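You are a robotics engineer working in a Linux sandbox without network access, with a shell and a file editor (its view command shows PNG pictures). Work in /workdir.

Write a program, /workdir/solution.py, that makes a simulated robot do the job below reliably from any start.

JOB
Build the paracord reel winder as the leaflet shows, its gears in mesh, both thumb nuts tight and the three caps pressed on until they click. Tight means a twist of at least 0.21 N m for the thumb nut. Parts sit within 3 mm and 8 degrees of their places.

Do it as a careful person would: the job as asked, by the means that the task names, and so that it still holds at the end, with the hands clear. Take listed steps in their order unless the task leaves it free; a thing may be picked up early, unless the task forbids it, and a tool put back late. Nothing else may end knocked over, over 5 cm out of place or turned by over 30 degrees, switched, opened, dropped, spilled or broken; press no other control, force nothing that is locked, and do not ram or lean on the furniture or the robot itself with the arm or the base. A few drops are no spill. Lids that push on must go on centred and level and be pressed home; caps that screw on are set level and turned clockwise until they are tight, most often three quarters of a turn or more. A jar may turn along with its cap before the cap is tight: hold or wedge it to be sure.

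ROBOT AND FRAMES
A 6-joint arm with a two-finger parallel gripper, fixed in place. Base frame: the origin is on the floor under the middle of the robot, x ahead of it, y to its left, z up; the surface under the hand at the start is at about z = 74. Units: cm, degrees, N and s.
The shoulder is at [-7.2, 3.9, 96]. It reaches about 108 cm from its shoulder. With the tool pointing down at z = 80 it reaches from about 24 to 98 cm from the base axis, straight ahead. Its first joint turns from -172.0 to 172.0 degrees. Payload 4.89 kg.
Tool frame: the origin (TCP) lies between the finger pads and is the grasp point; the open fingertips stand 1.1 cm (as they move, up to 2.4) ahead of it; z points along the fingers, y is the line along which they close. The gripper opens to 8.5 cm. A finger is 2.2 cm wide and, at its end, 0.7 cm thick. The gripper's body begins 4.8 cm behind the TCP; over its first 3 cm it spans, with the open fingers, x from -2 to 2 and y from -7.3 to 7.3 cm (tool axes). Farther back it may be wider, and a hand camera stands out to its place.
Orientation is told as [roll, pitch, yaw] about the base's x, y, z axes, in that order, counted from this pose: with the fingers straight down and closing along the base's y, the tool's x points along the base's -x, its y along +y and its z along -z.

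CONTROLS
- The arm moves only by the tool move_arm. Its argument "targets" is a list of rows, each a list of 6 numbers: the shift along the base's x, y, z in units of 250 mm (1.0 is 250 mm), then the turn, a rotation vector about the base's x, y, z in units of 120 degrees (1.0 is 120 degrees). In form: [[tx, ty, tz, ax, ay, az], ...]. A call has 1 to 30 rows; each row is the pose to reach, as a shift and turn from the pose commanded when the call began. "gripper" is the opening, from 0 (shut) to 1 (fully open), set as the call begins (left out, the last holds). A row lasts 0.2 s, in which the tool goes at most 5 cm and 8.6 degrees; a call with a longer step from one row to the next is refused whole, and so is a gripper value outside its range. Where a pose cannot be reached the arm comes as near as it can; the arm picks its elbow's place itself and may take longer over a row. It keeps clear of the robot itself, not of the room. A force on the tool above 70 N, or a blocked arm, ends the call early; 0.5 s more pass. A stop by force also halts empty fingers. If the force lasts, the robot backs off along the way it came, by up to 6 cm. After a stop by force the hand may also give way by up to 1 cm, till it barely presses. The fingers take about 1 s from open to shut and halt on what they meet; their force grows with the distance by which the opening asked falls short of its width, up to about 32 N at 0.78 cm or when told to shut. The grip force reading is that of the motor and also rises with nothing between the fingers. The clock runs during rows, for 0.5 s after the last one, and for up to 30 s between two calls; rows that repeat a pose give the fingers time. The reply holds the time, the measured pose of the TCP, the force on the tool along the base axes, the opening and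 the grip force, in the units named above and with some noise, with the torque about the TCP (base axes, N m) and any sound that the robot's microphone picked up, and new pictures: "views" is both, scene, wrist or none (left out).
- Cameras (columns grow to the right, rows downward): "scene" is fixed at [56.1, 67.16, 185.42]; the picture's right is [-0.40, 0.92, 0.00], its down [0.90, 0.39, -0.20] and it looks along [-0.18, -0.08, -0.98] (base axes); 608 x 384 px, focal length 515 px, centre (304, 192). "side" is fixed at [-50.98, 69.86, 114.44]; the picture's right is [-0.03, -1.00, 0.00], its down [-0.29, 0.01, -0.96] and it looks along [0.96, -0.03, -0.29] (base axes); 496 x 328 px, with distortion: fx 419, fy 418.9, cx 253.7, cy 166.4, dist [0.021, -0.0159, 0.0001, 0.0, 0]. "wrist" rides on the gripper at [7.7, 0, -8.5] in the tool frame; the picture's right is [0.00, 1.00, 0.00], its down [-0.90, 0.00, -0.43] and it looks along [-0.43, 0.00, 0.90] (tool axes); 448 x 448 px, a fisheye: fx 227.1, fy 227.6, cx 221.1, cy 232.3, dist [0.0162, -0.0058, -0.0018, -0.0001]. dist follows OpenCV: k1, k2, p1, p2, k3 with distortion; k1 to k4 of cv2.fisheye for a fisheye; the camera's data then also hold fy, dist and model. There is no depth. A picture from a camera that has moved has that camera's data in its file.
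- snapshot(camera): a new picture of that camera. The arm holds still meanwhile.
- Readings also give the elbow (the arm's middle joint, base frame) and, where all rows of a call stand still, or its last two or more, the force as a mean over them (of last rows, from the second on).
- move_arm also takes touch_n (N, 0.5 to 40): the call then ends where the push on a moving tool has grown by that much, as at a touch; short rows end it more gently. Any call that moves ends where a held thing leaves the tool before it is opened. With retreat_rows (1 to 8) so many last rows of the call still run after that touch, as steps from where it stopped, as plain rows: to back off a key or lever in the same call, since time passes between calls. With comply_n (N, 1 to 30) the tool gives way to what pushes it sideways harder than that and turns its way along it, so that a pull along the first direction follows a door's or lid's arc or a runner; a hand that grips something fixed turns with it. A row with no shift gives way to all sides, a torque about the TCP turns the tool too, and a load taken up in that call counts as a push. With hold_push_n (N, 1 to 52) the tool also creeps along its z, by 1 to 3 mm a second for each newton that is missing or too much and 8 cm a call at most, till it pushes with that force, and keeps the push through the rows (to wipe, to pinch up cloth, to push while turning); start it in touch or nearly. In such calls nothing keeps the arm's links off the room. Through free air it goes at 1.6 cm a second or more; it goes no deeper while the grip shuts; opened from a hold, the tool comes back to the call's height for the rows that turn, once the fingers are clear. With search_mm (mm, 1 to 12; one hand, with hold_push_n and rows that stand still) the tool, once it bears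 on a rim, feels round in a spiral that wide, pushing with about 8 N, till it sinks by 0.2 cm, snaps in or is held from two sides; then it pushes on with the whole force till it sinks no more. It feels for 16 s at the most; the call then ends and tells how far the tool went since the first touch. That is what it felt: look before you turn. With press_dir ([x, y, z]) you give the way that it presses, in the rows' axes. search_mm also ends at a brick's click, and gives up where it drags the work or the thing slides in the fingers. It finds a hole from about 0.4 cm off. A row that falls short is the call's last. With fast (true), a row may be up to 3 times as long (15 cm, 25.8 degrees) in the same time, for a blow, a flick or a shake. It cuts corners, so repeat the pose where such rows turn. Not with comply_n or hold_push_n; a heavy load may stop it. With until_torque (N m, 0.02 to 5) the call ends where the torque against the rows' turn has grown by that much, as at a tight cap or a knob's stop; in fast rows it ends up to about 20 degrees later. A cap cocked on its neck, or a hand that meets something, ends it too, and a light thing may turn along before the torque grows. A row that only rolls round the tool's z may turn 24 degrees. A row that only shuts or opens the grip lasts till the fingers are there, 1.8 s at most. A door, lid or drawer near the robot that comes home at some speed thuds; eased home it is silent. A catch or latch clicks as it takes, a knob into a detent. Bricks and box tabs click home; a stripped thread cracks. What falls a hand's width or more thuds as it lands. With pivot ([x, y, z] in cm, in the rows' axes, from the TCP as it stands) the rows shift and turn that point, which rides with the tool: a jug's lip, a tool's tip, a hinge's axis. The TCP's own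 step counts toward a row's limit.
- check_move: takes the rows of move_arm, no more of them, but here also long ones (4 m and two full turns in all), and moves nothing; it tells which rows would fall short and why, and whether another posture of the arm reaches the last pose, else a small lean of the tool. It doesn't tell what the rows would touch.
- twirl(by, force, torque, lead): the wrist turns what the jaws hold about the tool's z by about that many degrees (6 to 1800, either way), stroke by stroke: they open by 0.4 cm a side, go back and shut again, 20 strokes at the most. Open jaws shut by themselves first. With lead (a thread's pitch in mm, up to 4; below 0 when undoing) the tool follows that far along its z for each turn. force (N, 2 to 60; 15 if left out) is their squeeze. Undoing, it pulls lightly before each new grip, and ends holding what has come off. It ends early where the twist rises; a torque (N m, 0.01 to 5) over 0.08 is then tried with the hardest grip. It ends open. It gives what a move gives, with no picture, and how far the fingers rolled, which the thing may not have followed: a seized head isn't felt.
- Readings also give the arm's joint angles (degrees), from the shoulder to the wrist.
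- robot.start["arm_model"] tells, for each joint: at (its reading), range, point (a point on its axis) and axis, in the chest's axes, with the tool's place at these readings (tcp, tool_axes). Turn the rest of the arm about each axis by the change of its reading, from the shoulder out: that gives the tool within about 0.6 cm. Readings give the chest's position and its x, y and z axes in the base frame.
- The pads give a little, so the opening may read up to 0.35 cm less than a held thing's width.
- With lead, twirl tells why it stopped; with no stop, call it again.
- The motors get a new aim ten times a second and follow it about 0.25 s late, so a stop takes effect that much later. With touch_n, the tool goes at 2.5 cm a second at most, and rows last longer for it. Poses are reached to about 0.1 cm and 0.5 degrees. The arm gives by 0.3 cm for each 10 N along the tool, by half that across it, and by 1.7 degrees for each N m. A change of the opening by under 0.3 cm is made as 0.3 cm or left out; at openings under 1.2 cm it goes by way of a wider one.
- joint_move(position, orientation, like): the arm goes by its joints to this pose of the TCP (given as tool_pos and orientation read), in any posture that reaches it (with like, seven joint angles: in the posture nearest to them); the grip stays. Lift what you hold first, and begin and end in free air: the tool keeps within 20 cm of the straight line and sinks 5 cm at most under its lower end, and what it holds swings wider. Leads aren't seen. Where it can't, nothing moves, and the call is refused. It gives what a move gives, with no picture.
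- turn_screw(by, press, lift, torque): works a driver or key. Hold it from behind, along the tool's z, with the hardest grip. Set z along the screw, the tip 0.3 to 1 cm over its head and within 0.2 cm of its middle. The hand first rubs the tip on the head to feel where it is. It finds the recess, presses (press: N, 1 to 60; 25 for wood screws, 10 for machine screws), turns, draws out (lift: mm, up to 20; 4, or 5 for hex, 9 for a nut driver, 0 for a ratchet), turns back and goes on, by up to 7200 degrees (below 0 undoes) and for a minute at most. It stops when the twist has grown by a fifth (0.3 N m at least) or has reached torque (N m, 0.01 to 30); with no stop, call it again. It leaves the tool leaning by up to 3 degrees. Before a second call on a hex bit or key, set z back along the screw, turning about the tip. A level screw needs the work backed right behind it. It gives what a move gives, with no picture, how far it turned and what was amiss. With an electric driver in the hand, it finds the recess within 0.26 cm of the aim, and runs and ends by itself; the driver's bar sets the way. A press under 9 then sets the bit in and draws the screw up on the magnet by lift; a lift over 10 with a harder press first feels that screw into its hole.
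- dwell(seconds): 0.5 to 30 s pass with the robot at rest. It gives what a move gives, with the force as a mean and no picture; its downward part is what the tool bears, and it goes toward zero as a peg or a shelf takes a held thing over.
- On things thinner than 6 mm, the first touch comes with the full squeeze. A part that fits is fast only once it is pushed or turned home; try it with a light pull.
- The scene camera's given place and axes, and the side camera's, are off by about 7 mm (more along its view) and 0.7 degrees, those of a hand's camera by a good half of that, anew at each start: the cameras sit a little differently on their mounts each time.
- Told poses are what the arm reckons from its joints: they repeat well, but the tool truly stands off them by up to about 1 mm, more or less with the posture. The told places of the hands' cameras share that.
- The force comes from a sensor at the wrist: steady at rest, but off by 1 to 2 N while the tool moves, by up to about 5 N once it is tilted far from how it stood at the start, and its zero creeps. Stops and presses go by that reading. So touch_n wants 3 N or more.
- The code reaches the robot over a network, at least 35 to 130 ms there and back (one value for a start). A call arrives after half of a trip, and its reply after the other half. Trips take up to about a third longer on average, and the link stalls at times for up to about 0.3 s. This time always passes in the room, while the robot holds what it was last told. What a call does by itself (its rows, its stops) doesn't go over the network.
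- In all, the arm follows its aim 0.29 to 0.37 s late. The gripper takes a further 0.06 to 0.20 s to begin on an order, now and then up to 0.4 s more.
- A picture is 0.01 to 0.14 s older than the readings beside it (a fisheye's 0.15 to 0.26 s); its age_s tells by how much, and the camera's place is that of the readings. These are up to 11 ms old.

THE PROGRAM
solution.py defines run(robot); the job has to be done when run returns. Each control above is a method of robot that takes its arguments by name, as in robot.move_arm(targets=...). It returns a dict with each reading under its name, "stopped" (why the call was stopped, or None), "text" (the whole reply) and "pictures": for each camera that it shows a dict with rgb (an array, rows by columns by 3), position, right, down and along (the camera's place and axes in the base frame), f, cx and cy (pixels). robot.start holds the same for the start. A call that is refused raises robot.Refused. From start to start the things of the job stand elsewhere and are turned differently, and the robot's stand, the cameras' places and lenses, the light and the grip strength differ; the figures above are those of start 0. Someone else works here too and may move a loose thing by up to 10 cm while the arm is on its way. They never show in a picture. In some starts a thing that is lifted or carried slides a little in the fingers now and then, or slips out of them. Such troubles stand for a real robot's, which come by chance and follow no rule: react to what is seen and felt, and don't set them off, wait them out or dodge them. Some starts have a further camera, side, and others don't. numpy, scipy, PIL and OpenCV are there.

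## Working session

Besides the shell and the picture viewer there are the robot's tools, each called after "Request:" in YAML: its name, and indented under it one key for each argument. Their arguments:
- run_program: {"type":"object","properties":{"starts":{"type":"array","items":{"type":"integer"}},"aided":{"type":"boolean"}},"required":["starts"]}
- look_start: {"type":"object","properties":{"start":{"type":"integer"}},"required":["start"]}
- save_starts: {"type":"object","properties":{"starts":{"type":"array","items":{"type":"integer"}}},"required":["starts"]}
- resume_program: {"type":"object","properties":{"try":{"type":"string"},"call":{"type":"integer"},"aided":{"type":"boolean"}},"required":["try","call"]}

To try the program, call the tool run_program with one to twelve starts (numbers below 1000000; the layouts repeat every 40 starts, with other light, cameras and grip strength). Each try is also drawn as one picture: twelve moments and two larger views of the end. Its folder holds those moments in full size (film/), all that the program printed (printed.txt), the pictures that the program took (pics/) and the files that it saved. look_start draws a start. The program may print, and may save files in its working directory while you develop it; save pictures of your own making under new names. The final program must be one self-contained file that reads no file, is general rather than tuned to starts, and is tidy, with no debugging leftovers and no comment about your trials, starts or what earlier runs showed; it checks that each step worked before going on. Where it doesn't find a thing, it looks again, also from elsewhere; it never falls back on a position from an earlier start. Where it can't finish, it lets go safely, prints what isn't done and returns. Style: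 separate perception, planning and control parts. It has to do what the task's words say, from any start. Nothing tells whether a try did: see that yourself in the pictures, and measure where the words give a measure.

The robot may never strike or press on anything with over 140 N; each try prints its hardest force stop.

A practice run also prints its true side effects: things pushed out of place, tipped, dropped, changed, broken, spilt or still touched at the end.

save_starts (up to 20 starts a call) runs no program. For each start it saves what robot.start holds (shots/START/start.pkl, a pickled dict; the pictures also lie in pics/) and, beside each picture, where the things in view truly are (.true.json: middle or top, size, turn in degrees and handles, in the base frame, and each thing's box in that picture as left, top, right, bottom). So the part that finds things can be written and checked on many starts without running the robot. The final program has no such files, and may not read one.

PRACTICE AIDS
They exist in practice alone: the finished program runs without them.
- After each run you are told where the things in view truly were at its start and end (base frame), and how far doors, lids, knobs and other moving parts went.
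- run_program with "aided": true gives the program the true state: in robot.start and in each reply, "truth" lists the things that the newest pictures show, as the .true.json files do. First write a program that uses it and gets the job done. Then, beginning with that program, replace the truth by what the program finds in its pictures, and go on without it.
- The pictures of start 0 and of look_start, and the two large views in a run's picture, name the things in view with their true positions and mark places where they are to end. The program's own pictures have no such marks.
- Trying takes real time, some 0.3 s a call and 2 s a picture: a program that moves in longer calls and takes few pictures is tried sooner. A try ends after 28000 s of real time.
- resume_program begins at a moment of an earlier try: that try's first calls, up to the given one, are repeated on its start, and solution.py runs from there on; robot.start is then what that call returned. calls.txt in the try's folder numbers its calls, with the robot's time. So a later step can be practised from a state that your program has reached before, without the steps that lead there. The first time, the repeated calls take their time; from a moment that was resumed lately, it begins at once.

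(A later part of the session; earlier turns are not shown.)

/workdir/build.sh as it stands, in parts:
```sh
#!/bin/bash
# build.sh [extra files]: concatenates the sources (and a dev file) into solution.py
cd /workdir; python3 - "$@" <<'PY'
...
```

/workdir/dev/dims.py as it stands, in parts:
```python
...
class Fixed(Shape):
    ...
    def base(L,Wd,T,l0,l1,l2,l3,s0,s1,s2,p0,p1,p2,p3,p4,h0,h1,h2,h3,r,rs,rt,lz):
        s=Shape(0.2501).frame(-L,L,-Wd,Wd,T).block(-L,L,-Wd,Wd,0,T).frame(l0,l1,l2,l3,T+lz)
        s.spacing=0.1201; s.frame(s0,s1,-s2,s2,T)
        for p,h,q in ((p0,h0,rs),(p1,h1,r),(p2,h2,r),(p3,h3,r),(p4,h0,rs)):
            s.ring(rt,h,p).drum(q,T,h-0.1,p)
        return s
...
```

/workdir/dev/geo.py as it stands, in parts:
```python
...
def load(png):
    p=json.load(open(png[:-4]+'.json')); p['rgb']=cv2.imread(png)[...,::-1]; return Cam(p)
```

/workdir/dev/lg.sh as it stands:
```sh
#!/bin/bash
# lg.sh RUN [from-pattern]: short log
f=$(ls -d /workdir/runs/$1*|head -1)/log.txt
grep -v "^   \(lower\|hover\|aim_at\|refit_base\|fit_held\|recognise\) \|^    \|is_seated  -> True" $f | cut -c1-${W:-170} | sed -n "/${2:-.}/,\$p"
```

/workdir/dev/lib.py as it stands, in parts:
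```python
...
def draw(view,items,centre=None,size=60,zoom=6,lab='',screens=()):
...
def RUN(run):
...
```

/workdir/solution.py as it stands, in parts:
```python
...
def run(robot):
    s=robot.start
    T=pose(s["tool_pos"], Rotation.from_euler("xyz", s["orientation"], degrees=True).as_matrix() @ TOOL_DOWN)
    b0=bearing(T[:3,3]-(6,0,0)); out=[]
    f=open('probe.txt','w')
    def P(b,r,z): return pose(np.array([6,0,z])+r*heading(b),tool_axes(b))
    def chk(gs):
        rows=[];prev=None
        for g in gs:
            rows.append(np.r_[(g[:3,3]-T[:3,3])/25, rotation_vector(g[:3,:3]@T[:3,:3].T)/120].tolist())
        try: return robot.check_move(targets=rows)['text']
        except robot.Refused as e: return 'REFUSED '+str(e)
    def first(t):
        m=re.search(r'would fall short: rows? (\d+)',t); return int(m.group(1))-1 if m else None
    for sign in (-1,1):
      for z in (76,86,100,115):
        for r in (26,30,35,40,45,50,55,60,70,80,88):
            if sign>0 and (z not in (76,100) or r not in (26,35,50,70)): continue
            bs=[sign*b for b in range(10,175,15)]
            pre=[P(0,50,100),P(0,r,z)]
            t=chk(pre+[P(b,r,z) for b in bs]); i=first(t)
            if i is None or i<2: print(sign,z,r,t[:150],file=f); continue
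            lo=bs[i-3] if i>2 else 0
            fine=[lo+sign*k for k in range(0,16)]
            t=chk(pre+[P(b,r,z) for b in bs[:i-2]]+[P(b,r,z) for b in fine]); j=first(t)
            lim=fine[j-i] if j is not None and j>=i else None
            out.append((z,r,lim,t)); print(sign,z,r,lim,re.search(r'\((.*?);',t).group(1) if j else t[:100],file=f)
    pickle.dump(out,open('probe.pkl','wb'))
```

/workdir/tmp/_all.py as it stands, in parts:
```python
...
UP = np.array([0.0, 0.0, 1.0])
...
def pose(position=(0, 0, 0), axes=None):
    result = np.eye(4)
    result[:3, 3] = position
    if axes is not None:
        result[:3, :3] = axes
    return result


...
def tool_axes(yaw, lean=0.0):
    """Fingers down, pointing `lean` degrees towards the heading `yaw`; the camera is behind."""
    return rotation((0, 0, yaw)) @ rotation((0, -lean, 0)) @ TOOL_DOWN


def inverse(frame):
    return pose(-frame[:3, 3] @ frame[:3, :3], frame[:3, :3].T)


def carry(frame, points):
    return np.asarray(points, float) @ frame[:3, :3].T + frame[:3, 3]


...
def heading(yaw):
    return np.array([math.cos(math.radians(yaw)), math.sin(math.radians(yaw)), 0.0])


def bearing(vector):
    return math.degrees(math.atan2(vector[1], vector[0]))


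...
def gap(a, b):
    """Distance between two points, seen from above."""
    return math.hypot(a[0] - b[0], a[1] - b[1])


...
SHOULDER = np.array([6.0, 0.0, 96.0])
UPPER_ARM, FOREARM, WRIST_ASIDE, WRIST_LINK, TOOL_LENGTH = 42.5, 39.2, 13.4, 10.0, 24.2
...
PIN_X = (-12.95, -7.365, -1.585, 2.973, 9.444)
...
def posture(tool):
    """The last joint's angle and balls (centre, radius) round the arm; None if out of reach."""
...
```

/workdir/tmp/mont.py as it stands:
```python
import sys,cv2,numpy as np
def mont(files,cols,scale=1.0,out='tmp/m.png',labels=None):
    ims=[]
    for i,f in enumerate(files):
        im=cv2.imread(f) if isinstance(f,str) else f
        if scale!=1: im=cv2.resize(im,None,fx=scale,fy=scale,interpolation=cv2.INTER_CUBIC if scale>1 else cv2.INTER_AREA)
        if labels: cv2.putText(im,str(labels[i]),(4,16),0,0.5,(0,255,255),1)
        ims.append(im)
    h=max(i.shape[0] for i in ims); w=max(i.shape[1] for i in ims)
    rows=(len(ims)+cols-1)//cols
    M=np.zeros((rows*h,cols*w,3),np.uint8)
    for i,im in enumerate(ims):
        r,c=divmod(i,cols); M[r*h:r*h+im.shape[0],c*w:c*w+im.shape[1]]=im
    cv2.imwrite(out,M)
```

```bash
cd /workdir && cut -c1-110 runs/031_start12/probe.txt; diff <(cut -d' ' -f1-4 runs/031_start12/probe.txt) <(cut -d' ' -f1-4 runs/031_start14/probe.txt) | head -20;  diff <(cut -d' ' -f1-4 runs/031_start12/probe.txt) <(cut -d' ' -f1-4 runs/031_start3/probe.txt) | head -20; ls runs | grep -E "^02[456]" | tr '\n' ' '; cat dev/feas.py
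```

```text
-1 76 26 would fall short: row 2, 3, 4, 5, 6, 7, 8, 9, 10, 11, 12, 13 (row 2: the arm would meet the robot's b
-1 76 30 -87 row 11: the arm would meet the robot's body
-1 76 35 -84 row 22: the arm would meet the robot's body
-1 76 40 -91 row 15: the arm would meet the robot's body
-1 76 45 -93 row 17: the arm would meet the robot's body
-1 76 50 -94 row 18: the arm would meet the robot's body
-1 76 55 -98 row 22: the arm would meet the robot's body
-1 76 60 -101 row 11: the arm would meet the robot's body
-1 76 70 -110 row 20: the arm would meet the robot's body
-1 76 80 -141 row 23: the arm would meet the robot's body
-1 76 88 -142 row 24: the arm would meet the robot's body
-1 86 26 -117 row 13: the arm would meet the robot's body
-1 86 30 -86 row 10: the arm would meet the robot's body
-1 86 35 -85 row 23: the arm would meet the robot's body
-1 86 40 -88 row 12: the arm would meet the robot's body
-1 86 45 -98 row 22: the arm would meet the robot's body
-1 86 50 -100 row 24: the arm would meet the robot's body
-1 86 55 -96 row 20: the arm would meet the robot's body
-1 86 60 -97 row 21: the arm would meet the robot's body
-1 86 70 -103 row 13: the arm would meet the robot's body
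-1 86 80 -118 row 14: the arm would meet the robot's body
-1 86 88 -142 row 24: the arm would meet the robot's body
-1 100 26 -117 row 13: the arm would meet the robot's body
-1 100 30 -86 row 10: the arm would meet the robot's body
-1 100 35 -86 row 10: the arm would meet the robot's body
-1 100 40 -87 row 11: the arm would meet the robot's body
-1 100 45 -96 row 20: the arm would meet the robot's body
-1 100 50 -100 row 24: the arm would meet the robot's body
-1 100 55 -101 row 11: the arm would meet the robot's body
-1 100 60 -98 row 22: the arm would meet the robot's body
-1 100 70 -101 row 11: the arm would meet the robot's body
-1 100 80 -111 row 21: the arm would meet the robot's body
-1 100 88 -142 row 24: the arm would meet the robot's body
-1 115 26 -117 row 13: the arm would meet the robot's body
-1 115 30 -86 row 10: the arm would meet the robot's body
-1 115 35 -86 row 10: the arm would meet the robot's body
-1 115 40 -87 row 11: the arm would meet the robot's body
-1 115 45 -95 row 19: the arm would meet the robot's body
-1 115 50 -100 row 24: the arm would meet the robot's body
-1 115 55 -101 row 11: the arm would meet the robot's body
-1 115 60 -101 row 11: the arm would meet the robot's body
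-1 115 70 -101 row 11: the arm would meet the robot's body
-1 115 80 None every row is in reach
-1 115 88 would fall short: row 2, 3, 4, 5, 6, 7, 8, 9, 10, 11, 12, 13 (row 2: joint 3 at its end (1 is at the
1 76 26 would fall short: row 2, 3, 4, 5, 6, 7, 8, 9, 10, 11, 12, 13 (row 2: the arm would meet the robot's bo
1 76 35 149 row 17: the arm would meet the robot's body
1 76 50 142 row 24: the arm would meet the robot's body
1 76 70 136 row 18: the arm would meet the robot's body
1 100 26 59 row 11: the arm would meet the robot's body
1 100 35 59 row 11: the arm would meet the robot's body
1 100 50 136 row 18: the arm would meet the robot's body
1 100 70 137 row 19: the arm would meet the robot's body
4c4
< -1 76 40 -91
---
> -1 76 40 -90
27c27
< -1 100 45 -96
---
> -1 100 45 -95
32c32
< -1 100 80 -111
---
> -1 100 80 -110
51c51
< 1 100 50 136
---
> 1 100 50 137
27c27
< -1 100 45 -96
---
> -1 100 45 -95
32c32
< -1 100 80 -111
---
> -1 100 80 -110
024_start10 024_start13 024_start14 024_start16 024_start4 024_start6 024_start8 024_start9 025_start17 025_start18 025_start20 025_start21 025_start22 025_start23 025_start25 025_start26 025_start40 025_start45 025_start55 025_start56 026_start27 026_start28 026_start29 026_start31 026_start32 026_start33 026_start34 026_start35 026_start36 026_start37 026_start38 026_start39 import sys,time; sys.path.insert(0,'/workdir/dev')
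from lib import *
from col import truth
def layout(i):
    T=truth(i); f=f'/workdir/tmp/lay{i}.pkl'
    b=[t for t in T if t['name']=='winder base'][0]; B=upright(*b['centre'][:2],74,b['yaw']); loose=[true_part(t) for t in T if t['name']!='winder base']
    if not os.path.exists(f):
        sv=V(f'/workdir/shots/{i}/pics/000_scene.png'); all_=Shape()
        for sh,fr in [(BASE.shape,B)]+[(p.kind.shape,p.frame) for p in loose]:
            e=edges_in_view(sh,fr,sv); all_._add(carry(fr,e[:,:3]),e[:,3:6]@fr[:3,:3].T,1.0)
        def place(v,view): view.remount(v); return np.eye(4)
        v,sup=align(all_,[sv],place,(1,1,1,1,1,1),reaches=(14,12,9,7,5,4,3,2,1.5)); sv.remount(v)
        table=find_table([sv],sv.on_level(sv.centre,74))
        L=refine_leaflet(find_leaflet([sv],table),[sv]); print(i,round(sup,2),table.half,carry(inverse(table.frame),L[:3,3])[:2])
        pickle.dump((table.frame,L),open(f,'wb'))
    fr,L=pickle.load(open(f,'rb'))
    sc=Scene(Table(fr,np.array([45.8,28.75]))); sc.leaflet=L; sc.base=B; sc.loose=loose
    return sc
if __name__=='__main__':
  for i in map(int,sys.argv[1:]):
    sc=layout(i); out=[]; t0=time.time()
    if sc.leaflet is None: print(i,'no leaflet'); continue
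    for st in STEPS:
        if st.kind is NUT:
            g=plan_twirl(sc,st); out+=['tw:NONE']*(g is None); sc.built[st]=st.seat; continue
        c=[(plan_fitting(sc,p,st),p) for p in sc.loose if p.kind is st.kind]
        ok=[x for x in c if x[0]]
        if not ok:
            p=c[0][1] if c else None; g=plan_staging(sc,p) if c else None
            if g:
                p.frame=g[1].frame; t=plan_fitting(sc,p,st); out.append(st.kind.name+':staged %.0f/%.1f'%(lean_of(g[0].tool),g[0].cost)+('' if t else ' NONE'))
            else: out.append(st.kind.name+':NONE'+('' if c else '?'))
        else:
            (t,r),p=min(ok,key=lambda x:x[0][0].cost+x[0][1].cost)
            if t.cost+r.cost>6.5 or abs(lean_of(t.tool))>30: out.append('%s:%.0f/%.1f'%(st.kind.name,lean_of(t.tool),t.cost+r.cost))
        if p: sc.loose.remove(p)
        sc.built[st]=st.seat
    print(i,'%.0fs'%(time.time()-t0),' '.join(out),flush=True)
```

```bash
cd /workdir && cat > tmp/mast.py <<'EOF'
exec(open('/workdir/dev/lib.py').read())
from scipy.optimize import least_squares
D=[(z,r,l) for z,r,l,t in pickle.load(open('/workdir/runs/031_start12/probe.pkl','rb')) if l is not None]
def links(z,r,b):
    tool=pose(np.array([6,0,z])+r*heading(b),tool_axes(b)); axis=tool[:3,2]
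    wrist = tool[:3, 3] - TOOL_LENGTH * axis
    swing = bearing(wrist - SHOULDER) - math.degrees(math.asin(WRIST_ASIDE / max(gap(wrist, SHOULDER), 14.0)))
    ahead, left = heading(swing), heading(swing + 90)
    back = np.cross(left, axis); back /= np.linalg.norm(back)
    fe = wrist + WRIST_LINK * back - WRIST_ASIDE * left
    span = np.linalg.norm(fe - SHOULDER)
    rise = math.asin((fe - SHOULDER)[2] / span)+math.acos((UPPER_ARM ** 2 + span ** 2 - FOREARM ** 2) / (2 * UPPER_ARM * span))
    elbow = SHOULDER + UPPER_ARM * (ahead * math.cos(rise) + UP * math.sin(rise))
    return swing,rise,elbow,fe,left
for z,r,l in D:
    s,rise,e,fe,left=links(z,r,l-0.5*np.sign(l)); print(z,r,l,'swing %.0f rise %.0f'%(s,math.degrees(rise)),e.round(0),fe.round(0))
EOF
OMP_NUM_THREADS=1 python3 tmp/mast.py
```

```text
76 30 -87 swing -113 rise 81 [  3.  -6. 138.] [ -1. -15. 100.]
76 35 -84 swing -106 rise 77 [  3.  -9. 137.] [ -0. -21. 100.]
76 40 -91 swing -110 rise 72 [  2. -12. 136.] [ -4. -26. 100.]
76 45 -93 swing -110 rise 68 [  1. -15. 135.] [ -5. -31. 100.]
76 50 -94 swing -109 rise 64 [ -0. -18. 134.] [ -6. -36. 100.]
76 55 -98 swing -112 rise 60 [ -2. -20. 133.] [-10. -40. 100.]
76 60 -101 swing -113 rise 55 [ -4. -22. 131.] [-13. -44. 100.]
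76 70 -110 swing -121 rise 46 [ -9. -26. 126.] [-24. -51. 100.]
76 80 -141 swing -150 rise 34 [-24. -17. 120.] [-54. -34. 100.]
76 88 -142 swing -150 rise 22 [-28. -20. 112.] [-61. -38. 100.]
86 26 -117 swing -148 rise 116 [ 22.  10. 134.] [ -4.  -7. 110.]
86 30 -86 swing -112 rise 106 [ 10.  11. 137.] [ -0. -16. 110.]
86 35 -85 swing -107 rise 97 [  7.   5. 138.] [ -1. -21. 110.]
86 40 -88 swing -107 rise 89 [  6.  -1. 138.] [ -2. -26. 110.]
86 45 -98 swing -115 rise 83 [  4.  -5. 138.] [ -8. -30. 110.]
86 50 -100 swing -115 rise 77 [  2.  -9. 137.] [-10. -35. 110.]
86 55 -96 swing -110 rise 71 [  1. -13. 136.] [ -9. -41. 110.]
86 60 -97 swing -109 rise 65 [  0. -17. 135.] [-10. -46. 110.]
86 70 -103 swing -114 rise 54 [ -4. -23. 130.] [-17. -54. 110.]
86 80 -118 swing -127 rise 41 [-13. -26. 124.] [-36. -55. 110.]
86 88 -142 swing -150 rise 26 [-27. -19. 115.] [-61. -38. 110.]
100 26 -117 swing -148 rise 129 [ 28.  14. 129.] [ -4.  -7. 124.]
100 30 -86 swing -112 rise 120 [ 14.  20. 133.] [ -0. -16. 124.]
100 35 -86 swing -108 rise 111 [ 11.  14. 136.] [ -1. -21. 124.]
100 40 -87 swing -106 rise 102 [  9.   9. 137.] [ -2. -27. 124.]
100 45 -96 swing -113 rise 95 [  7.   3. 138.] [ -7. -30. 124.]
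100 50 -100 swing -115 rise 88 [  5.  -2. 138.] [-10. -35. 124.]
100 55 -101 swing -115 rise 81 [  3.  -6. 138.] [-12. -39. 124.]
100 60 -98 swing -110 rise 74 [  2. -11. 137.] [-11. -45. 124.]
100 70 -101 swing -112 rise 61 [ -2. -19. 133.] [-16. -55. 124.]
100 80 -111 swing -120 rise 46 [ -9. -26. 126.] [-29. -60. 124.]Traceback (most recent call last):
  File "/workdir/tmp/mast.py", line 16, in <module>
    s,rise,e,fe,left=links(z,r,l-0.5*np.sign(l)); print(z,r,l,'swing %.0f rise %.0f'%(s,math.degrees(rise)),e.round(0),fe.round(0))
                     ~~~~~^^^^^^^^^^^^^^^^^^^^^^
  File "/workdir/tmp/mast.py", line 12, in links
    rise = math.asin((fe - SHOULDER)[2] / span)+math.acos((UPPER_ARM ** 2 + span ** 2 - FOREARM ** 2) / (2 * UPPER_ARM * span))
                                                ~~~~~~~~~^^^^^^^^^^^^^^^^^^^^^^^^^^^^^^^^^^^^^^^^^^^^^^^^^^^^^^^^^^^^^^^^^^^^^^
ValueError: math domain error
```

```bash
cd /workdir && cat > tmp/mast.py <<'EOF'
exec(open('/workdir/dev/lib.py').read())
from scipy.optimize import least_squares
D=[(z,r,l) for z,r,l,t in pickle.load(open('/workdir/runs/031_start12/probe.pkl','rb')) if l is not None]
B=[];K=[]
for z,r,l in D:
    b=l-0.5*np.sign(l); p=posture(pose(np.array([6,0,z])+r*heading(b),tool_axes(b)))
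    if p is None or abs(l)>130: continue
    B.append(p[1]);K.append((z,r,l))
B=np.array(B)
def res(v): return (np.linalg.norm(B[:,:,:3]-v[:3],axis=-1)-B[:,:,3]-v[3]).min(1)
best=min((least_squares(res,[x,y,z,10],loss='soft_l1') for x in(-25,-12) for y in (-25,-10) for z in (135,150)),key=lambda s:s.cost)
print(best.x,best.cost)
for k,e in zip(K,res(best.x)): print(k,'%.1f'%e,end='; ')
print()
for i in range(40):
    s=pickle.load(open(f'/workdir/shots/{i}/start.pkl','rb'))
    T=json.load(open(f'/workdir/shots/{i}/pics/000_scene.true.json'))
    T=T if isinstance(T,list) else T[[k for k in T if isinstance(T[k],list)][0]]
    c=np.array([t.get('centre',t.get('middle')) for t in T]); b=np.degrees(np.arctan2(c[:,1],c[:,0]-6)); r=np.hypot(c[:,1],c[:,0]-6)
    print(i,'%.0f..%.0f r %.0f..%.0f'%(b.min(),b.max(),r.min(),r.max()),end=' | ')
EOF
OMP_NUM_THREADS=1 python3 tmp/mast.py
```

```text
[-11.709 -10.544 129.358   8.722] 42.956250938057714
(76, 35, -84) 1.1; (76, 40, -91) -0.1; (76, 45, -93) -0.8; (76, 50, -94) -0.8; (76, 55, -98) -1.2; (76, 60, -101) -0.9; (76, 70, -110) 0.3; (86, 30, -86) 5.7; (86, 35, -85) 3.0; (86, 40, -88) 1.5; (86, 45, -98) -0.5; (86, 50, -100) -1.6; (86, 55, -96) -0.3; (86, 60, -97) -0.9; (86, 70, -103) -0.6; (86, 80, -118) 0.9; (100, 26, -117) -3.4; (100, 30, -86) -1.4; (100, 35, -86) 0.8; (100, 40, -87) 1.4; (100, 45, -96) -0.7; (100, 50, -100) -1.1; (100, 55, -101) -0.4; (100, 60, -98) 0.5; (100, 70, -101) -1.4; (100, 80, -111) 0.5; (115, 26, -117) -0.3; (115, 30, -86) 1.3; (115, 35, -86) 3.2; (115, 40, -87) 3.9; (115, 45, -95) 2.6; (115, 50, -100) 1.8; (115, 55, -101) 2.0; (115, 60, -101) 1.1; (115, 70, -101) -1.5; (100, 26, 59) -9.1; (100, 35, 59) -6.7; 
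0 28..89 r 48..98 | 1 15..86 r 47..93 | 2 24..87 r 51..93 | 3 -23..45 r 54..91 | 4 33..99 r 48..89 | 5 29..86 r 59..102 | 6 34..87 r 54..96 | 7 29..88 r 62..98 | 8 -28..44 r 53..100 | 9 20..79 r 64..103 | 10 14..88 r 54..89 | 11 17..87 r 53..97 | 12 -101..-15 r 30..84 | 13 15..87 r 46..79 | 14 -11..64 r 44..85 | 15 16..86 r 49..93 | 16 29..90 r 50..96 | 17 28..81 r 53..93 | 18 -21..37 r 47..94 | 19 27..94 r 50..88 | 20 20..87 r 51..88 | 21 20..84 r 47..95 | 22 24..75 r 55..91 | 23 22..87 r 67..101 | 24 28..87 r 57..91 | 25 26..89 r 53..89 | 26 30..95 r 51..99 | 27 -26..32 r 58..100 | 28 -29..49 r 46..92 | 29 17..85 r 49..85 | 30 17..97 r 46..98 | 31 18..91 r 45..91 | 32 13..82 r 46..89 | 33 -15..54 r 45..95 | 34 20..79 r 58..94 | 35 12..88 r 44..84 | 36 19..80 r 50..89 | 37 18..79 r 57..97 | 38 20..75 r 60..103 | 39 21..90 r 54..90 | 
```

```bash
cd /workdir && python3 - <<'EOF'
s=open('solution.py').read()
s=s.replace("for z in (76,86,100,115):","for z in (76,81,88,96,105,115,125):").replace("for r in (26,30,35,40,45,50,55,60,70,80,88):","for r in (28,31,34,37,40,43,46,50,54,58,62,66,70,75,80,86):")
s=s.replace("if sign>0 and (z not in (76,100) or r not in (26,35,50,70)): continue","if sign>0 and r>54 and r!=70: continue")
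open('solution.py','w').write(s)
EOF
```

```text
(no output)
```

Request:
run_program:
  starts: [14]
  aided: true

```text
start 14: the program ran to its end; ended at 19 s after 360 calls; force stops 0; side effects: none; picture: runs/032_start14/film.png
truly, at the start (base frame, cm): winder base middle [63.3, 25.3, 79.4], turned 134.0 degrees; shaft bush middle [29.6, 49.3, 74.4], turned 16.0 degrees; large gear middle [36.9, 33.8, 76.3], turned 93.0 degrees; shaft bush middle [60.5, 38.5, 74.4], turned -72.0 degrees; middle gear middle [55.6, 64.5, 75.2], turned -131.0 degrees; shaft bush middle [40.4, 40.5, 74.4], turned 47.0 degrees; small gear middle [43.1, 60.5, 76.3], turned -132.0 degrees; pillar middle [49.7, 24.8, 75.7], turned -76.0 degrees; pillar middle [47.9, 48.2, 75.7], turned 56.0 degrees; bridge plate middle [48.9, 11.1, 75.6], turned -40.0 degrees; crank middle [79.7, -10.3, 76.0], turned -94.0 degrees; winder reel middle [78.7, 2.0, 76.0], turned -81.0 degrees; cord guide middle [91.2, -1.5, 78.9], turned -42.0 degrees; shaft cap middle [73.8, -13.6, 74.7], turned -163.0 degrees; shaft cap middle [87.8, 5.7, 74.7], turned 70.0 degrees; shaft cap middle [70.5, 5.1, 74.7], turned 110.0 degrees
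truly, at the end (base frame, cm): winder base middle [63.3, 25.3, 79.4], turned 134.0 degrees; shaft bush middle [29.6, 49.3, 74.4], turned 16.0 degrees; large gear middle [36.9, 33.8, 76.3], turned 93.0 degrees; shaft bush middle [60.5, 38.5, 74.4], turned -72.0 degrees; middle gear middle [55.6, 64.5, 75.2], turned -131.0 degrees; shaft bush middle [40.4, 40.5, 74.4], turned 47.0 degrees; small gear middle [43.1, 60.5, 76.3], turned -132.0 degrees; pillar middle [49.7, 24.8, 75.7], turned -76.0 degrees; pillar middle [47.9, 48.2, 75.7], turned 56.0 degrees; bridge plate middle [48.9, 11.1, 75.6], turned -40.0 degrees; crank middle [79.7, -10.3, 76.0], turned -94.0 degrees; winder reel middle [78.7, 2.0, 76.0], turned -81.0 degrees; cord guide middle [91.2, -1.5, 78.9], turned -42.0 degrees; shaft cap middle [73.8, -13.6, 74.7], turned -163.0 degrees; shaft cap middle [87.8, 5.7, 74.7], turned 70.0 degrees; shaft cap middle [70.5, 5.1, 74.7], turned 110.0 degrees
```

```bash
cd /workdir && python3 - <<'EOF'
L=[l.split(None,4) for l in open('runs/032_start14/probe.txt')]
for sg in ('-1','1'):
  for z in ('76','81','88','96','105','115','125'):
    print(sg,z,' '.join('%s:%s'%(l[2],l[3] if l[3][-1].isdigit() else 'X' if 'body' in l[4] else '.') for l in L if l[0]==sg and l[1]==z))
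EOF
```

```text
-1 76 28:-92 31:-85 34:-84 37:-86 40:-90 43:-93 46:-93 50:-94 54:-97 58:-100 62:-102 66:-105 70:-110 75:-120 80:-141 86:-142
-1 81 28:-90 31:-86 34:-85 37:. 40:-89 43:-95 46:-98 50:-95 54:-95 58:-98 62:-100 66:-103 70:-106 75:-112 80:-141 86:-142
-1 88 28:-89 31:-86 34:-86 37:. 40:-88 43:-93 46:-99 50:-100 54:-97 58:-96 62:-98 66:-101 70:-103 75:-107 80:-116 86:-142
-1 96 28:-89 31:-86 34:-86 37:-86 40:-88 43:-92 46:-99 50:-100 54:-101 58:-98 62:-97 66:-99 70:-101 75:-105 80:-111 86:-142
-1 105 28:-88 31:. 34:-86 37:-86 40:-87 43:-91 46:-97 50:-100 54:-101 58:-102 62:-98 66:-98 70:-101 75:-104 80:-110 86:-142
-1 115 28:-88 31:. 34:-86 37:-86 40:-87 43:-91 46:-97 50:-100 54:-101 58:-102 62:-98 66:-98 70:-101 75:-104 80:. 86:.
-1 125 28:-54 31:-56 34:-60 37:-62 40:-66 43:-72 46:-81 50:-86 54:-102 58:-102 62:-97 66:-99 70:-103 75:. 80:. 86:.
1 76 28:153 31:151 34:150 37:148 40:146 43:145 46:143 50:142 54:140 70:136
1 81 28:120 31:132 34:141 37:145 40:144 43:144 46:144 50:142 54:141 70:136
1 88 28:63 31:73 34:108 37:121 40:131 43:140 46:141 50:141 54:141 70:136
1 96 28:59 31:58 34:61 37:95 40:110 43:121 46:130 50:139 54:140 70:137
1 105 28:58 31:57 34:57 37:61 40:94 43:108 46:119 50:132 54:138 70:137
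1 115 28:58 31:57 34:57 37:59 40:. 43:104 46:115 50:128 54:138 70:137
1 125 28:60 31:59 34:59 37:67 40:99 43:111 46:120 50:133 54:138 70:137
```

```bash
cd /workdir && cat > tmp/mast.py <<'EOF'
exec(open('/workdir/dev/lib.py').read())
from scipy.optimize import least_squares
D=[(z,r,l) for z,r,l,t in pickle.load(open('/workdir/runs/032_start14/probe.pkl','rb')) if l is not None and 'body' in t.split(';')[0]]
B=[];K=[]
def balls(z,r,b):
    p=posture(pose(np.array([6,0,z])+r*heading(b),tool_axes(b))); return None if p is None else p[1]
for z,r,l in D:
    p=balls(z,r,l-0.5*np.sign(l))
    if p is None or abs(l)>125 or z>120: continue
    B.append(p);K.append((z,r,l))
B=np.array(B)
def room(B,v):
    C=np.linspace(v[:3],v[3:6],4)
    return (np.linalg.norm(B[...,None,:3]-C,axis=-1).min(-1)-B[...,3]-v[6]).min(-1)
rng=np.random.default_rng(0)
best=min((least_squares(lambda v:room(B,v),np.r_[np.r_[-15,-12,135,-15,-12,135]+rng.normal(0,7,6),6],loss='soft_l1',f_scale=2) for _ in range(30)),key=lambda s:s.cost)
print(best.x,best.cost); e=room(B,best.x); print(np.percentile(e,[0,5,50,95,100]))
for k,x in zip(K,e):
    if abs(x)>1.5: print(k,'%.1f'%x,end='; ')
EOF
OMP_NUM_THREADS=1 python3 tmp/mast.py
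```

```text
[ -5.073 -15.003 143.864 -11.957 -16.297  89.468   3.642] 32.459704421139534
[-2.665 -1.27  -0.038  1.673  2.026]
(76, 75, -120) 2.0; (88, 40, -88) 1.8; (88, 46, -99) -2.7; (105, 40, -87) 2.0; (105, 43, -91) 1.7; (105, 46, -97) 1.6; (105, 50, -100) 1.7; (105, 54, -101) 1.7; (115, 28, -88) -2.0; (115, 50, -100) -1.9; 
```

```bash
cd /workdir && cat >> tmp/mast.py <<'EOF'
print()
def room2(B,v): return (np.linalg.norm(B[...,:2]-v[:2],axis=-1)-B[...,3]-v[2]).min(-1)
best=least_squares(lambda v:room2(B,v),[-8,-15,4],loss='soft_l1',f_scale=2)
print(best.x,best.cost); e=room2(B,best.x); print(np.percentile(e,[0,5,50,95,100]))
for k,x in zip(K,e):
    if abs(x)>1.5: print(k,'%.1f'%x,end='; ')
EOF
OMP_NUM_THREADS=1 python3 tmp/mast.py | tail -4
```

```text
(76, 75, -120) 2.0; (88, 40, -88) 1.8; (88, 46, -99) -2.7; (105, 40, -87) 2.0; (105, 43, -91) 1.7; (105, 46, -97) 1.6; (105, 50, -100) 1.7; (105, 54, -101) 1.7; (115, 28, -88) -2.0; (115, 50, -100) -1.9; 
[ -7.972 -16.577   2.179] 51.83781510019672
[-1.981 -1.725  0.189  1.769  2.357]
(76, 37, -86) 1.5; (76, 54, -97) -1.5; (76, 58, -100) -1.8; (76, 75, -120) 2.0; (81, 40, -89) 1.8; (81, 62, -100) -1.7; (81, 66, -103) -1.6; (88, 40, -88) 1.8; (88, 66, -101) -2.0; (88, 70, -103) -1.6; (88, 80, -116) 1.5; (96, 37, -86) 1.5; (96, 40, -88) 1.9; (96, 70, -101) -1.7; (105, 37, -86) 1.5; (105, 40, -87) 2.3; (105, 70, -101) -1.7; (115, 37, -86) 1.5; (115, 40, -87) 2.4; (115, 70, -101) -1.7; (96, 31, 58) -1.7; (105, 31, 57) -1.6; (105, 34, 57) -1.7; (115, 31, 57) -1.6; (115, 34, 57) -1.8; 
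```

```bash
cd /workdir
for s in 20 3; do echo "=== $s"; dev/lg.sh 027_start$s | tail -16; done; dev/lg.sh 027_start7 | grep -B12 -A1 "search (bush\[51"; grep -c INJECT runs/027*/log.txt; dev/lg.sh 027_start1 "INJECT bridge" | head -20
```

```text
=== 20
   find_fallen  -> (3.35,bush[46.75 49.81 76.31]/98.3/t90)  
   find_fallen  -> (22.45,bush[46.74 49.87 75.42]/0.0)  
   find_fallen  -> (3.24,bush[39.12 45.   74.96]/48.9/t90)  
   find_fallen  -> (7.19,bush[39.23 44.75 74.96]/47.7/t90)  
   find_fallen  -> (1.44,bush[50.68 44.36 76.31]/15.0/t90)  
   find_fallen  -> (0.00,None)  
   find_fallen  -> (1.95,bush[19.67 96.44 74.07]/0.0)  (60s)
   find_fallen  -> (18.77,bush[21.07 98.37 74.96]/-45.3/t90)  
   find_fallen  -> (3.45,bush[ 25.39 102.18  74.07]/0.0)  (43s)
   find_fallen  -> (3.08,bush[ 24.48 100.18  74.96]/132.5/t90)  
   find_fallen  -> (4.47,bush[15.59 92.51 74.07]/0.0)  (40s)
   find_fallen  -> (12.86,bush[17.94 93.22 74.96]/134.5/t90)  
   find_fallen  -> (4.26,bush[33.58 32.03 74.07]/0.0)  (23s)
   find_fallen  -> (1.60,bush[32.51 33.61 74.96]/46.5/t90)  
  ! search a bush is not to be found #250
   withdraw  -> None t792 #252 F0.0 w8.50  
=== 3
   search (bush[74.33 44.87 74.05]/0.0,bush@-1.6) -> bush[69.01 46.9  74.05]/0.0 t304 #117 F0.0 w8.50  
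   plan_move  -> (bush[69.01 46.9  74.05]/0.0,G[c0.0 lean0 yaw60 o3.8],R[c0.7 [71.89 14.32 75.43]/-0.0],True)  
   take  -> None t319 #123 F-0.5 w1.76  foot[-34.14  -2.8    1.94] 
   sink (5.94,10.00) -> True t337 #128 F5.4 w1.76  foot[-1.59  0.07  1.4 ] 
   complete (bush@-1.6) -> None t341 #131 F0.4 w2.75  (73s)
   plan_move  -> (bush[73.08 48.76 74.08]/-0.0,G[c0.0 lean0 yaw-0 o3.8],R[c2.1 [72.01  9.73 78.13]/-0.1],True)  
   take  -> None t356 #137 F-0.5 w1.76  foot[-35.98   1.07   1.9 ] 
   INJECT bush [-0.91  0.11 12.8 ]
  ! hover drop #140
   get_free  -> None t370 #143 F-0.3 w2.81  
   find_fallen  -> (10.34,bush[78.57 10.06 74.05]/0.0)  
   find_fallen  -> (55.82,bush[78.58 10.11 74.05]/0.0)  
   search (bush[72.13 13.62 86.85]/-0.0,bush@3.0) -> bush[78.58 10.11 74.05]/0.0 t398 #154 F0.0 w8.50  
   plan_move  -> None  
  ! complete the hand cannot get at the bush #154
   withdraw  -> None t410 #156 F0.0 w8.50  
   plan_move  -> (bush[38.38 91.84 74.01]/0.0,G[c3.8 lean30 yaw30 o3.8],R[c0.7 [51.52 65.58 75.39]/18.9],True)  
   find_fallen  -> (17.65,bush[41.27 96.6  74.01]/0.0)  
   find_fallen  -> (72.20,bush[41.26 96.55 74.01]/0.0)  
   search (bush[38.38 91.84 74.01]/0.0,bush@3.0) -> bush[41.26 96.55 74.01]/0.0 t429 #172 F0.0 w8.48  (23s)
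   plan_move  -> (bush[41.26 96.55 74.01]/0.0,G[c6.7 lean40 yaw40 o2.8],R[c0.7 [51.52 65.58 75.39]/-1.1],True)  
   take  -> None t443 #178 F-0.9 w1.76  foot[-27.55  11.62   1.89] 
   STOP stopped in row 5: the held thing left the tool; the commanded pose is now the measured one #182 [-0.08, 0.05, -0.06]
  ! sink the part has slipped #182
   get_free  -> None t458 #185 F-0.6 w2.80  
   find_on_pin  -> (33.90,bush[51.52 65.6  75.39]/-50.9)  
   find_fallen  -> (2.61,bush[46.01 51.28 76.01]/0.0)  
   find_fallen  -> (4.94,bush[46.79 50.01 74.9 ]/60.3/t90)  
   search (bush[51.43 65.5  84.35]/-0.7,bush@3.0) -> bush[51.52 65.6  75.39]/-50.9 t510 #204 F0.0 w8.48  (26s)
   complete (bush@3.0) -> None t510 #204 F0.0 w8.48  (103s)
runs/027_start1/log.txt:9
runs/027_start11/log.txt:5
runs/027_start12/log.txt:12
runs/027_start2/log.txt:6
runs/027_start20/log.txt:3
runs/027_start3/log.txt:3
runs/027_start6/log.txt:6
runs/027_start7/log.txt:6
   INJECT bridge plate [ -0.47 -10.56   6.08]
  ! hover drop #368
   get_free  -> None t945 #371 F-0.3 w5.00  
   find_fallen  -> (82.50,bridge plate[43.31 46.09 74.09]/-37.5)  
   find_fallen  -> (134.92,bridge plate[43.14 45.91 74.09]/-39.2)  
   search (bridge plate[43.37 45.68 80.17]/-38.4,bridge plate@-1.8) -> bridge plate[43.14 45.91 74.09]/-39.2 t986 #381 F0.0 w8.50  (36s)
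   plan_move  -> (bridge plate[43.14 45.91 74.09]/-39.2,G[c1.1 lean0 yaw141 o6.0],R[c0.0 [48.56 54.97 78.89]/-36.1],True)  
   find_fallen  -> (2.36,cap[47.07 43.   74.89]/-0.0)  
   find_fallen  -> (0.38,cap[46.26 40.7  76.29]/-0.0/flip)  
   find_fallen  -> (8.84,cap[46.71 40.59 74.09]/-0.0)  
   find_fallen  -> (22.63,cap[46.7  40.57 74.09]/-0.0)  
   find_fallen  -> (5.81,cap[35.54 40.36 76.69]/-0.0/flip)  
   find_fallen  -> (4.42,cap[34.58 38.17 76.47]/124.5/t90)  
   find_fallen  -> (3.53,cap[36.66 37.48 76.47]/-140.1/t90)  (34s)
   find_fallen  -> (4.74,cap[34.15 38.21 76.47]/141.7/t90)  
   find_fallen  -> (3.41,cap[44.08 26.28 76.69]/0.0/flip)  (36s)
   find_fallen  -> (6.43,cap[44.42 25.4  75.27]/133.1/t90)  
   find_fallen  -> (6.17,cap[32.55 38.61 76.47]/-43.6/t90)  (27s)
   find_fallen  -> (5.26,cap[32.23 38.79 76.47]/-48.7/t90)  
   find_fallen  -> (3.61,cap[47.27 28.45 75.49]/0.0/flip)  (25s)
```

```bash
cd /workdir && dev/lg.sh 027_start20 | tail -24 | head -9; cat > tmp/v1.py <<'EOF'
import sys; exec(open('/workdir/dev/lib.py').read())
R=RUN('027_start20'); ims=[]
n0=[int(l.split('#')[1]) for l in open('/workdir/runs/027_start20/log.txt') if 'hover drop' in l][-1]
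c=[x for x in R if x[0]['n']>n0][:10]
for r,v,sc in c:
    pin=carry(sc.base,(PIN_X[3],0,1.8)); ims.append(draw(v,[],pin,40,3.5,'#%d'%r['n']))
cv2.imwrite('/workdir/tmp/v1.png',np.vstack([np.hstack(ims[:5]),np.hstack(ims[5:])]))
R=RUN('027_start3'); r,v,sc=R[-2]
print(carry(inverse(sc.base),(78.58,10.11,74.05)), carry(inverse(sc.leaflet),(78.58,10.11,74.05)), carry(inverse(sc.leaflet),sc.base[:3,3]))
EOF
OMP_NUM_THREADS=1 python3 tmp/v1.py
```

```text
   plan_move  -> (bush[27.65 66.7  74.1 ]/0.0,G[c0.0 lean0 yaw0 o3.8],R[c2.1 [46.74 49.86 78.15]/0.1],True)  
   search (bush[27.65 66.7  74.1 ]/0.0,bush@3.0) -> bush[22.64 62.   74.1 ]/0.0 t308 #122 F0.0 w8.47  
   plan_move  -> (bush[22.64 62.   74.1 ]/0.0,G[c0.0 lean0 yaw60 o3.8],R[c2.1 [46.74 49.86 78.15]/0.1],True)  
   take  -> None t321 #128 F0.2 w1.75  foot[-21.91 -10.67   2.03] 
   INJECT bush [ 2.96 -0.   12.82]
  ! hover drop #131
   get_free  -> None t334 #134 F0.3 w2.81  
   find_on_pin  -> (24.34,bush[46.74 49.86 75.45]/-49.9)  
   find_fallen  -> (3.35,bush[46.75 49.81 76.31]/98.3/t90)  
[2.581 6.565 0.003] [ 9.342 -1.033  0.003] [ 7.159 -7.741  0.   ]
```

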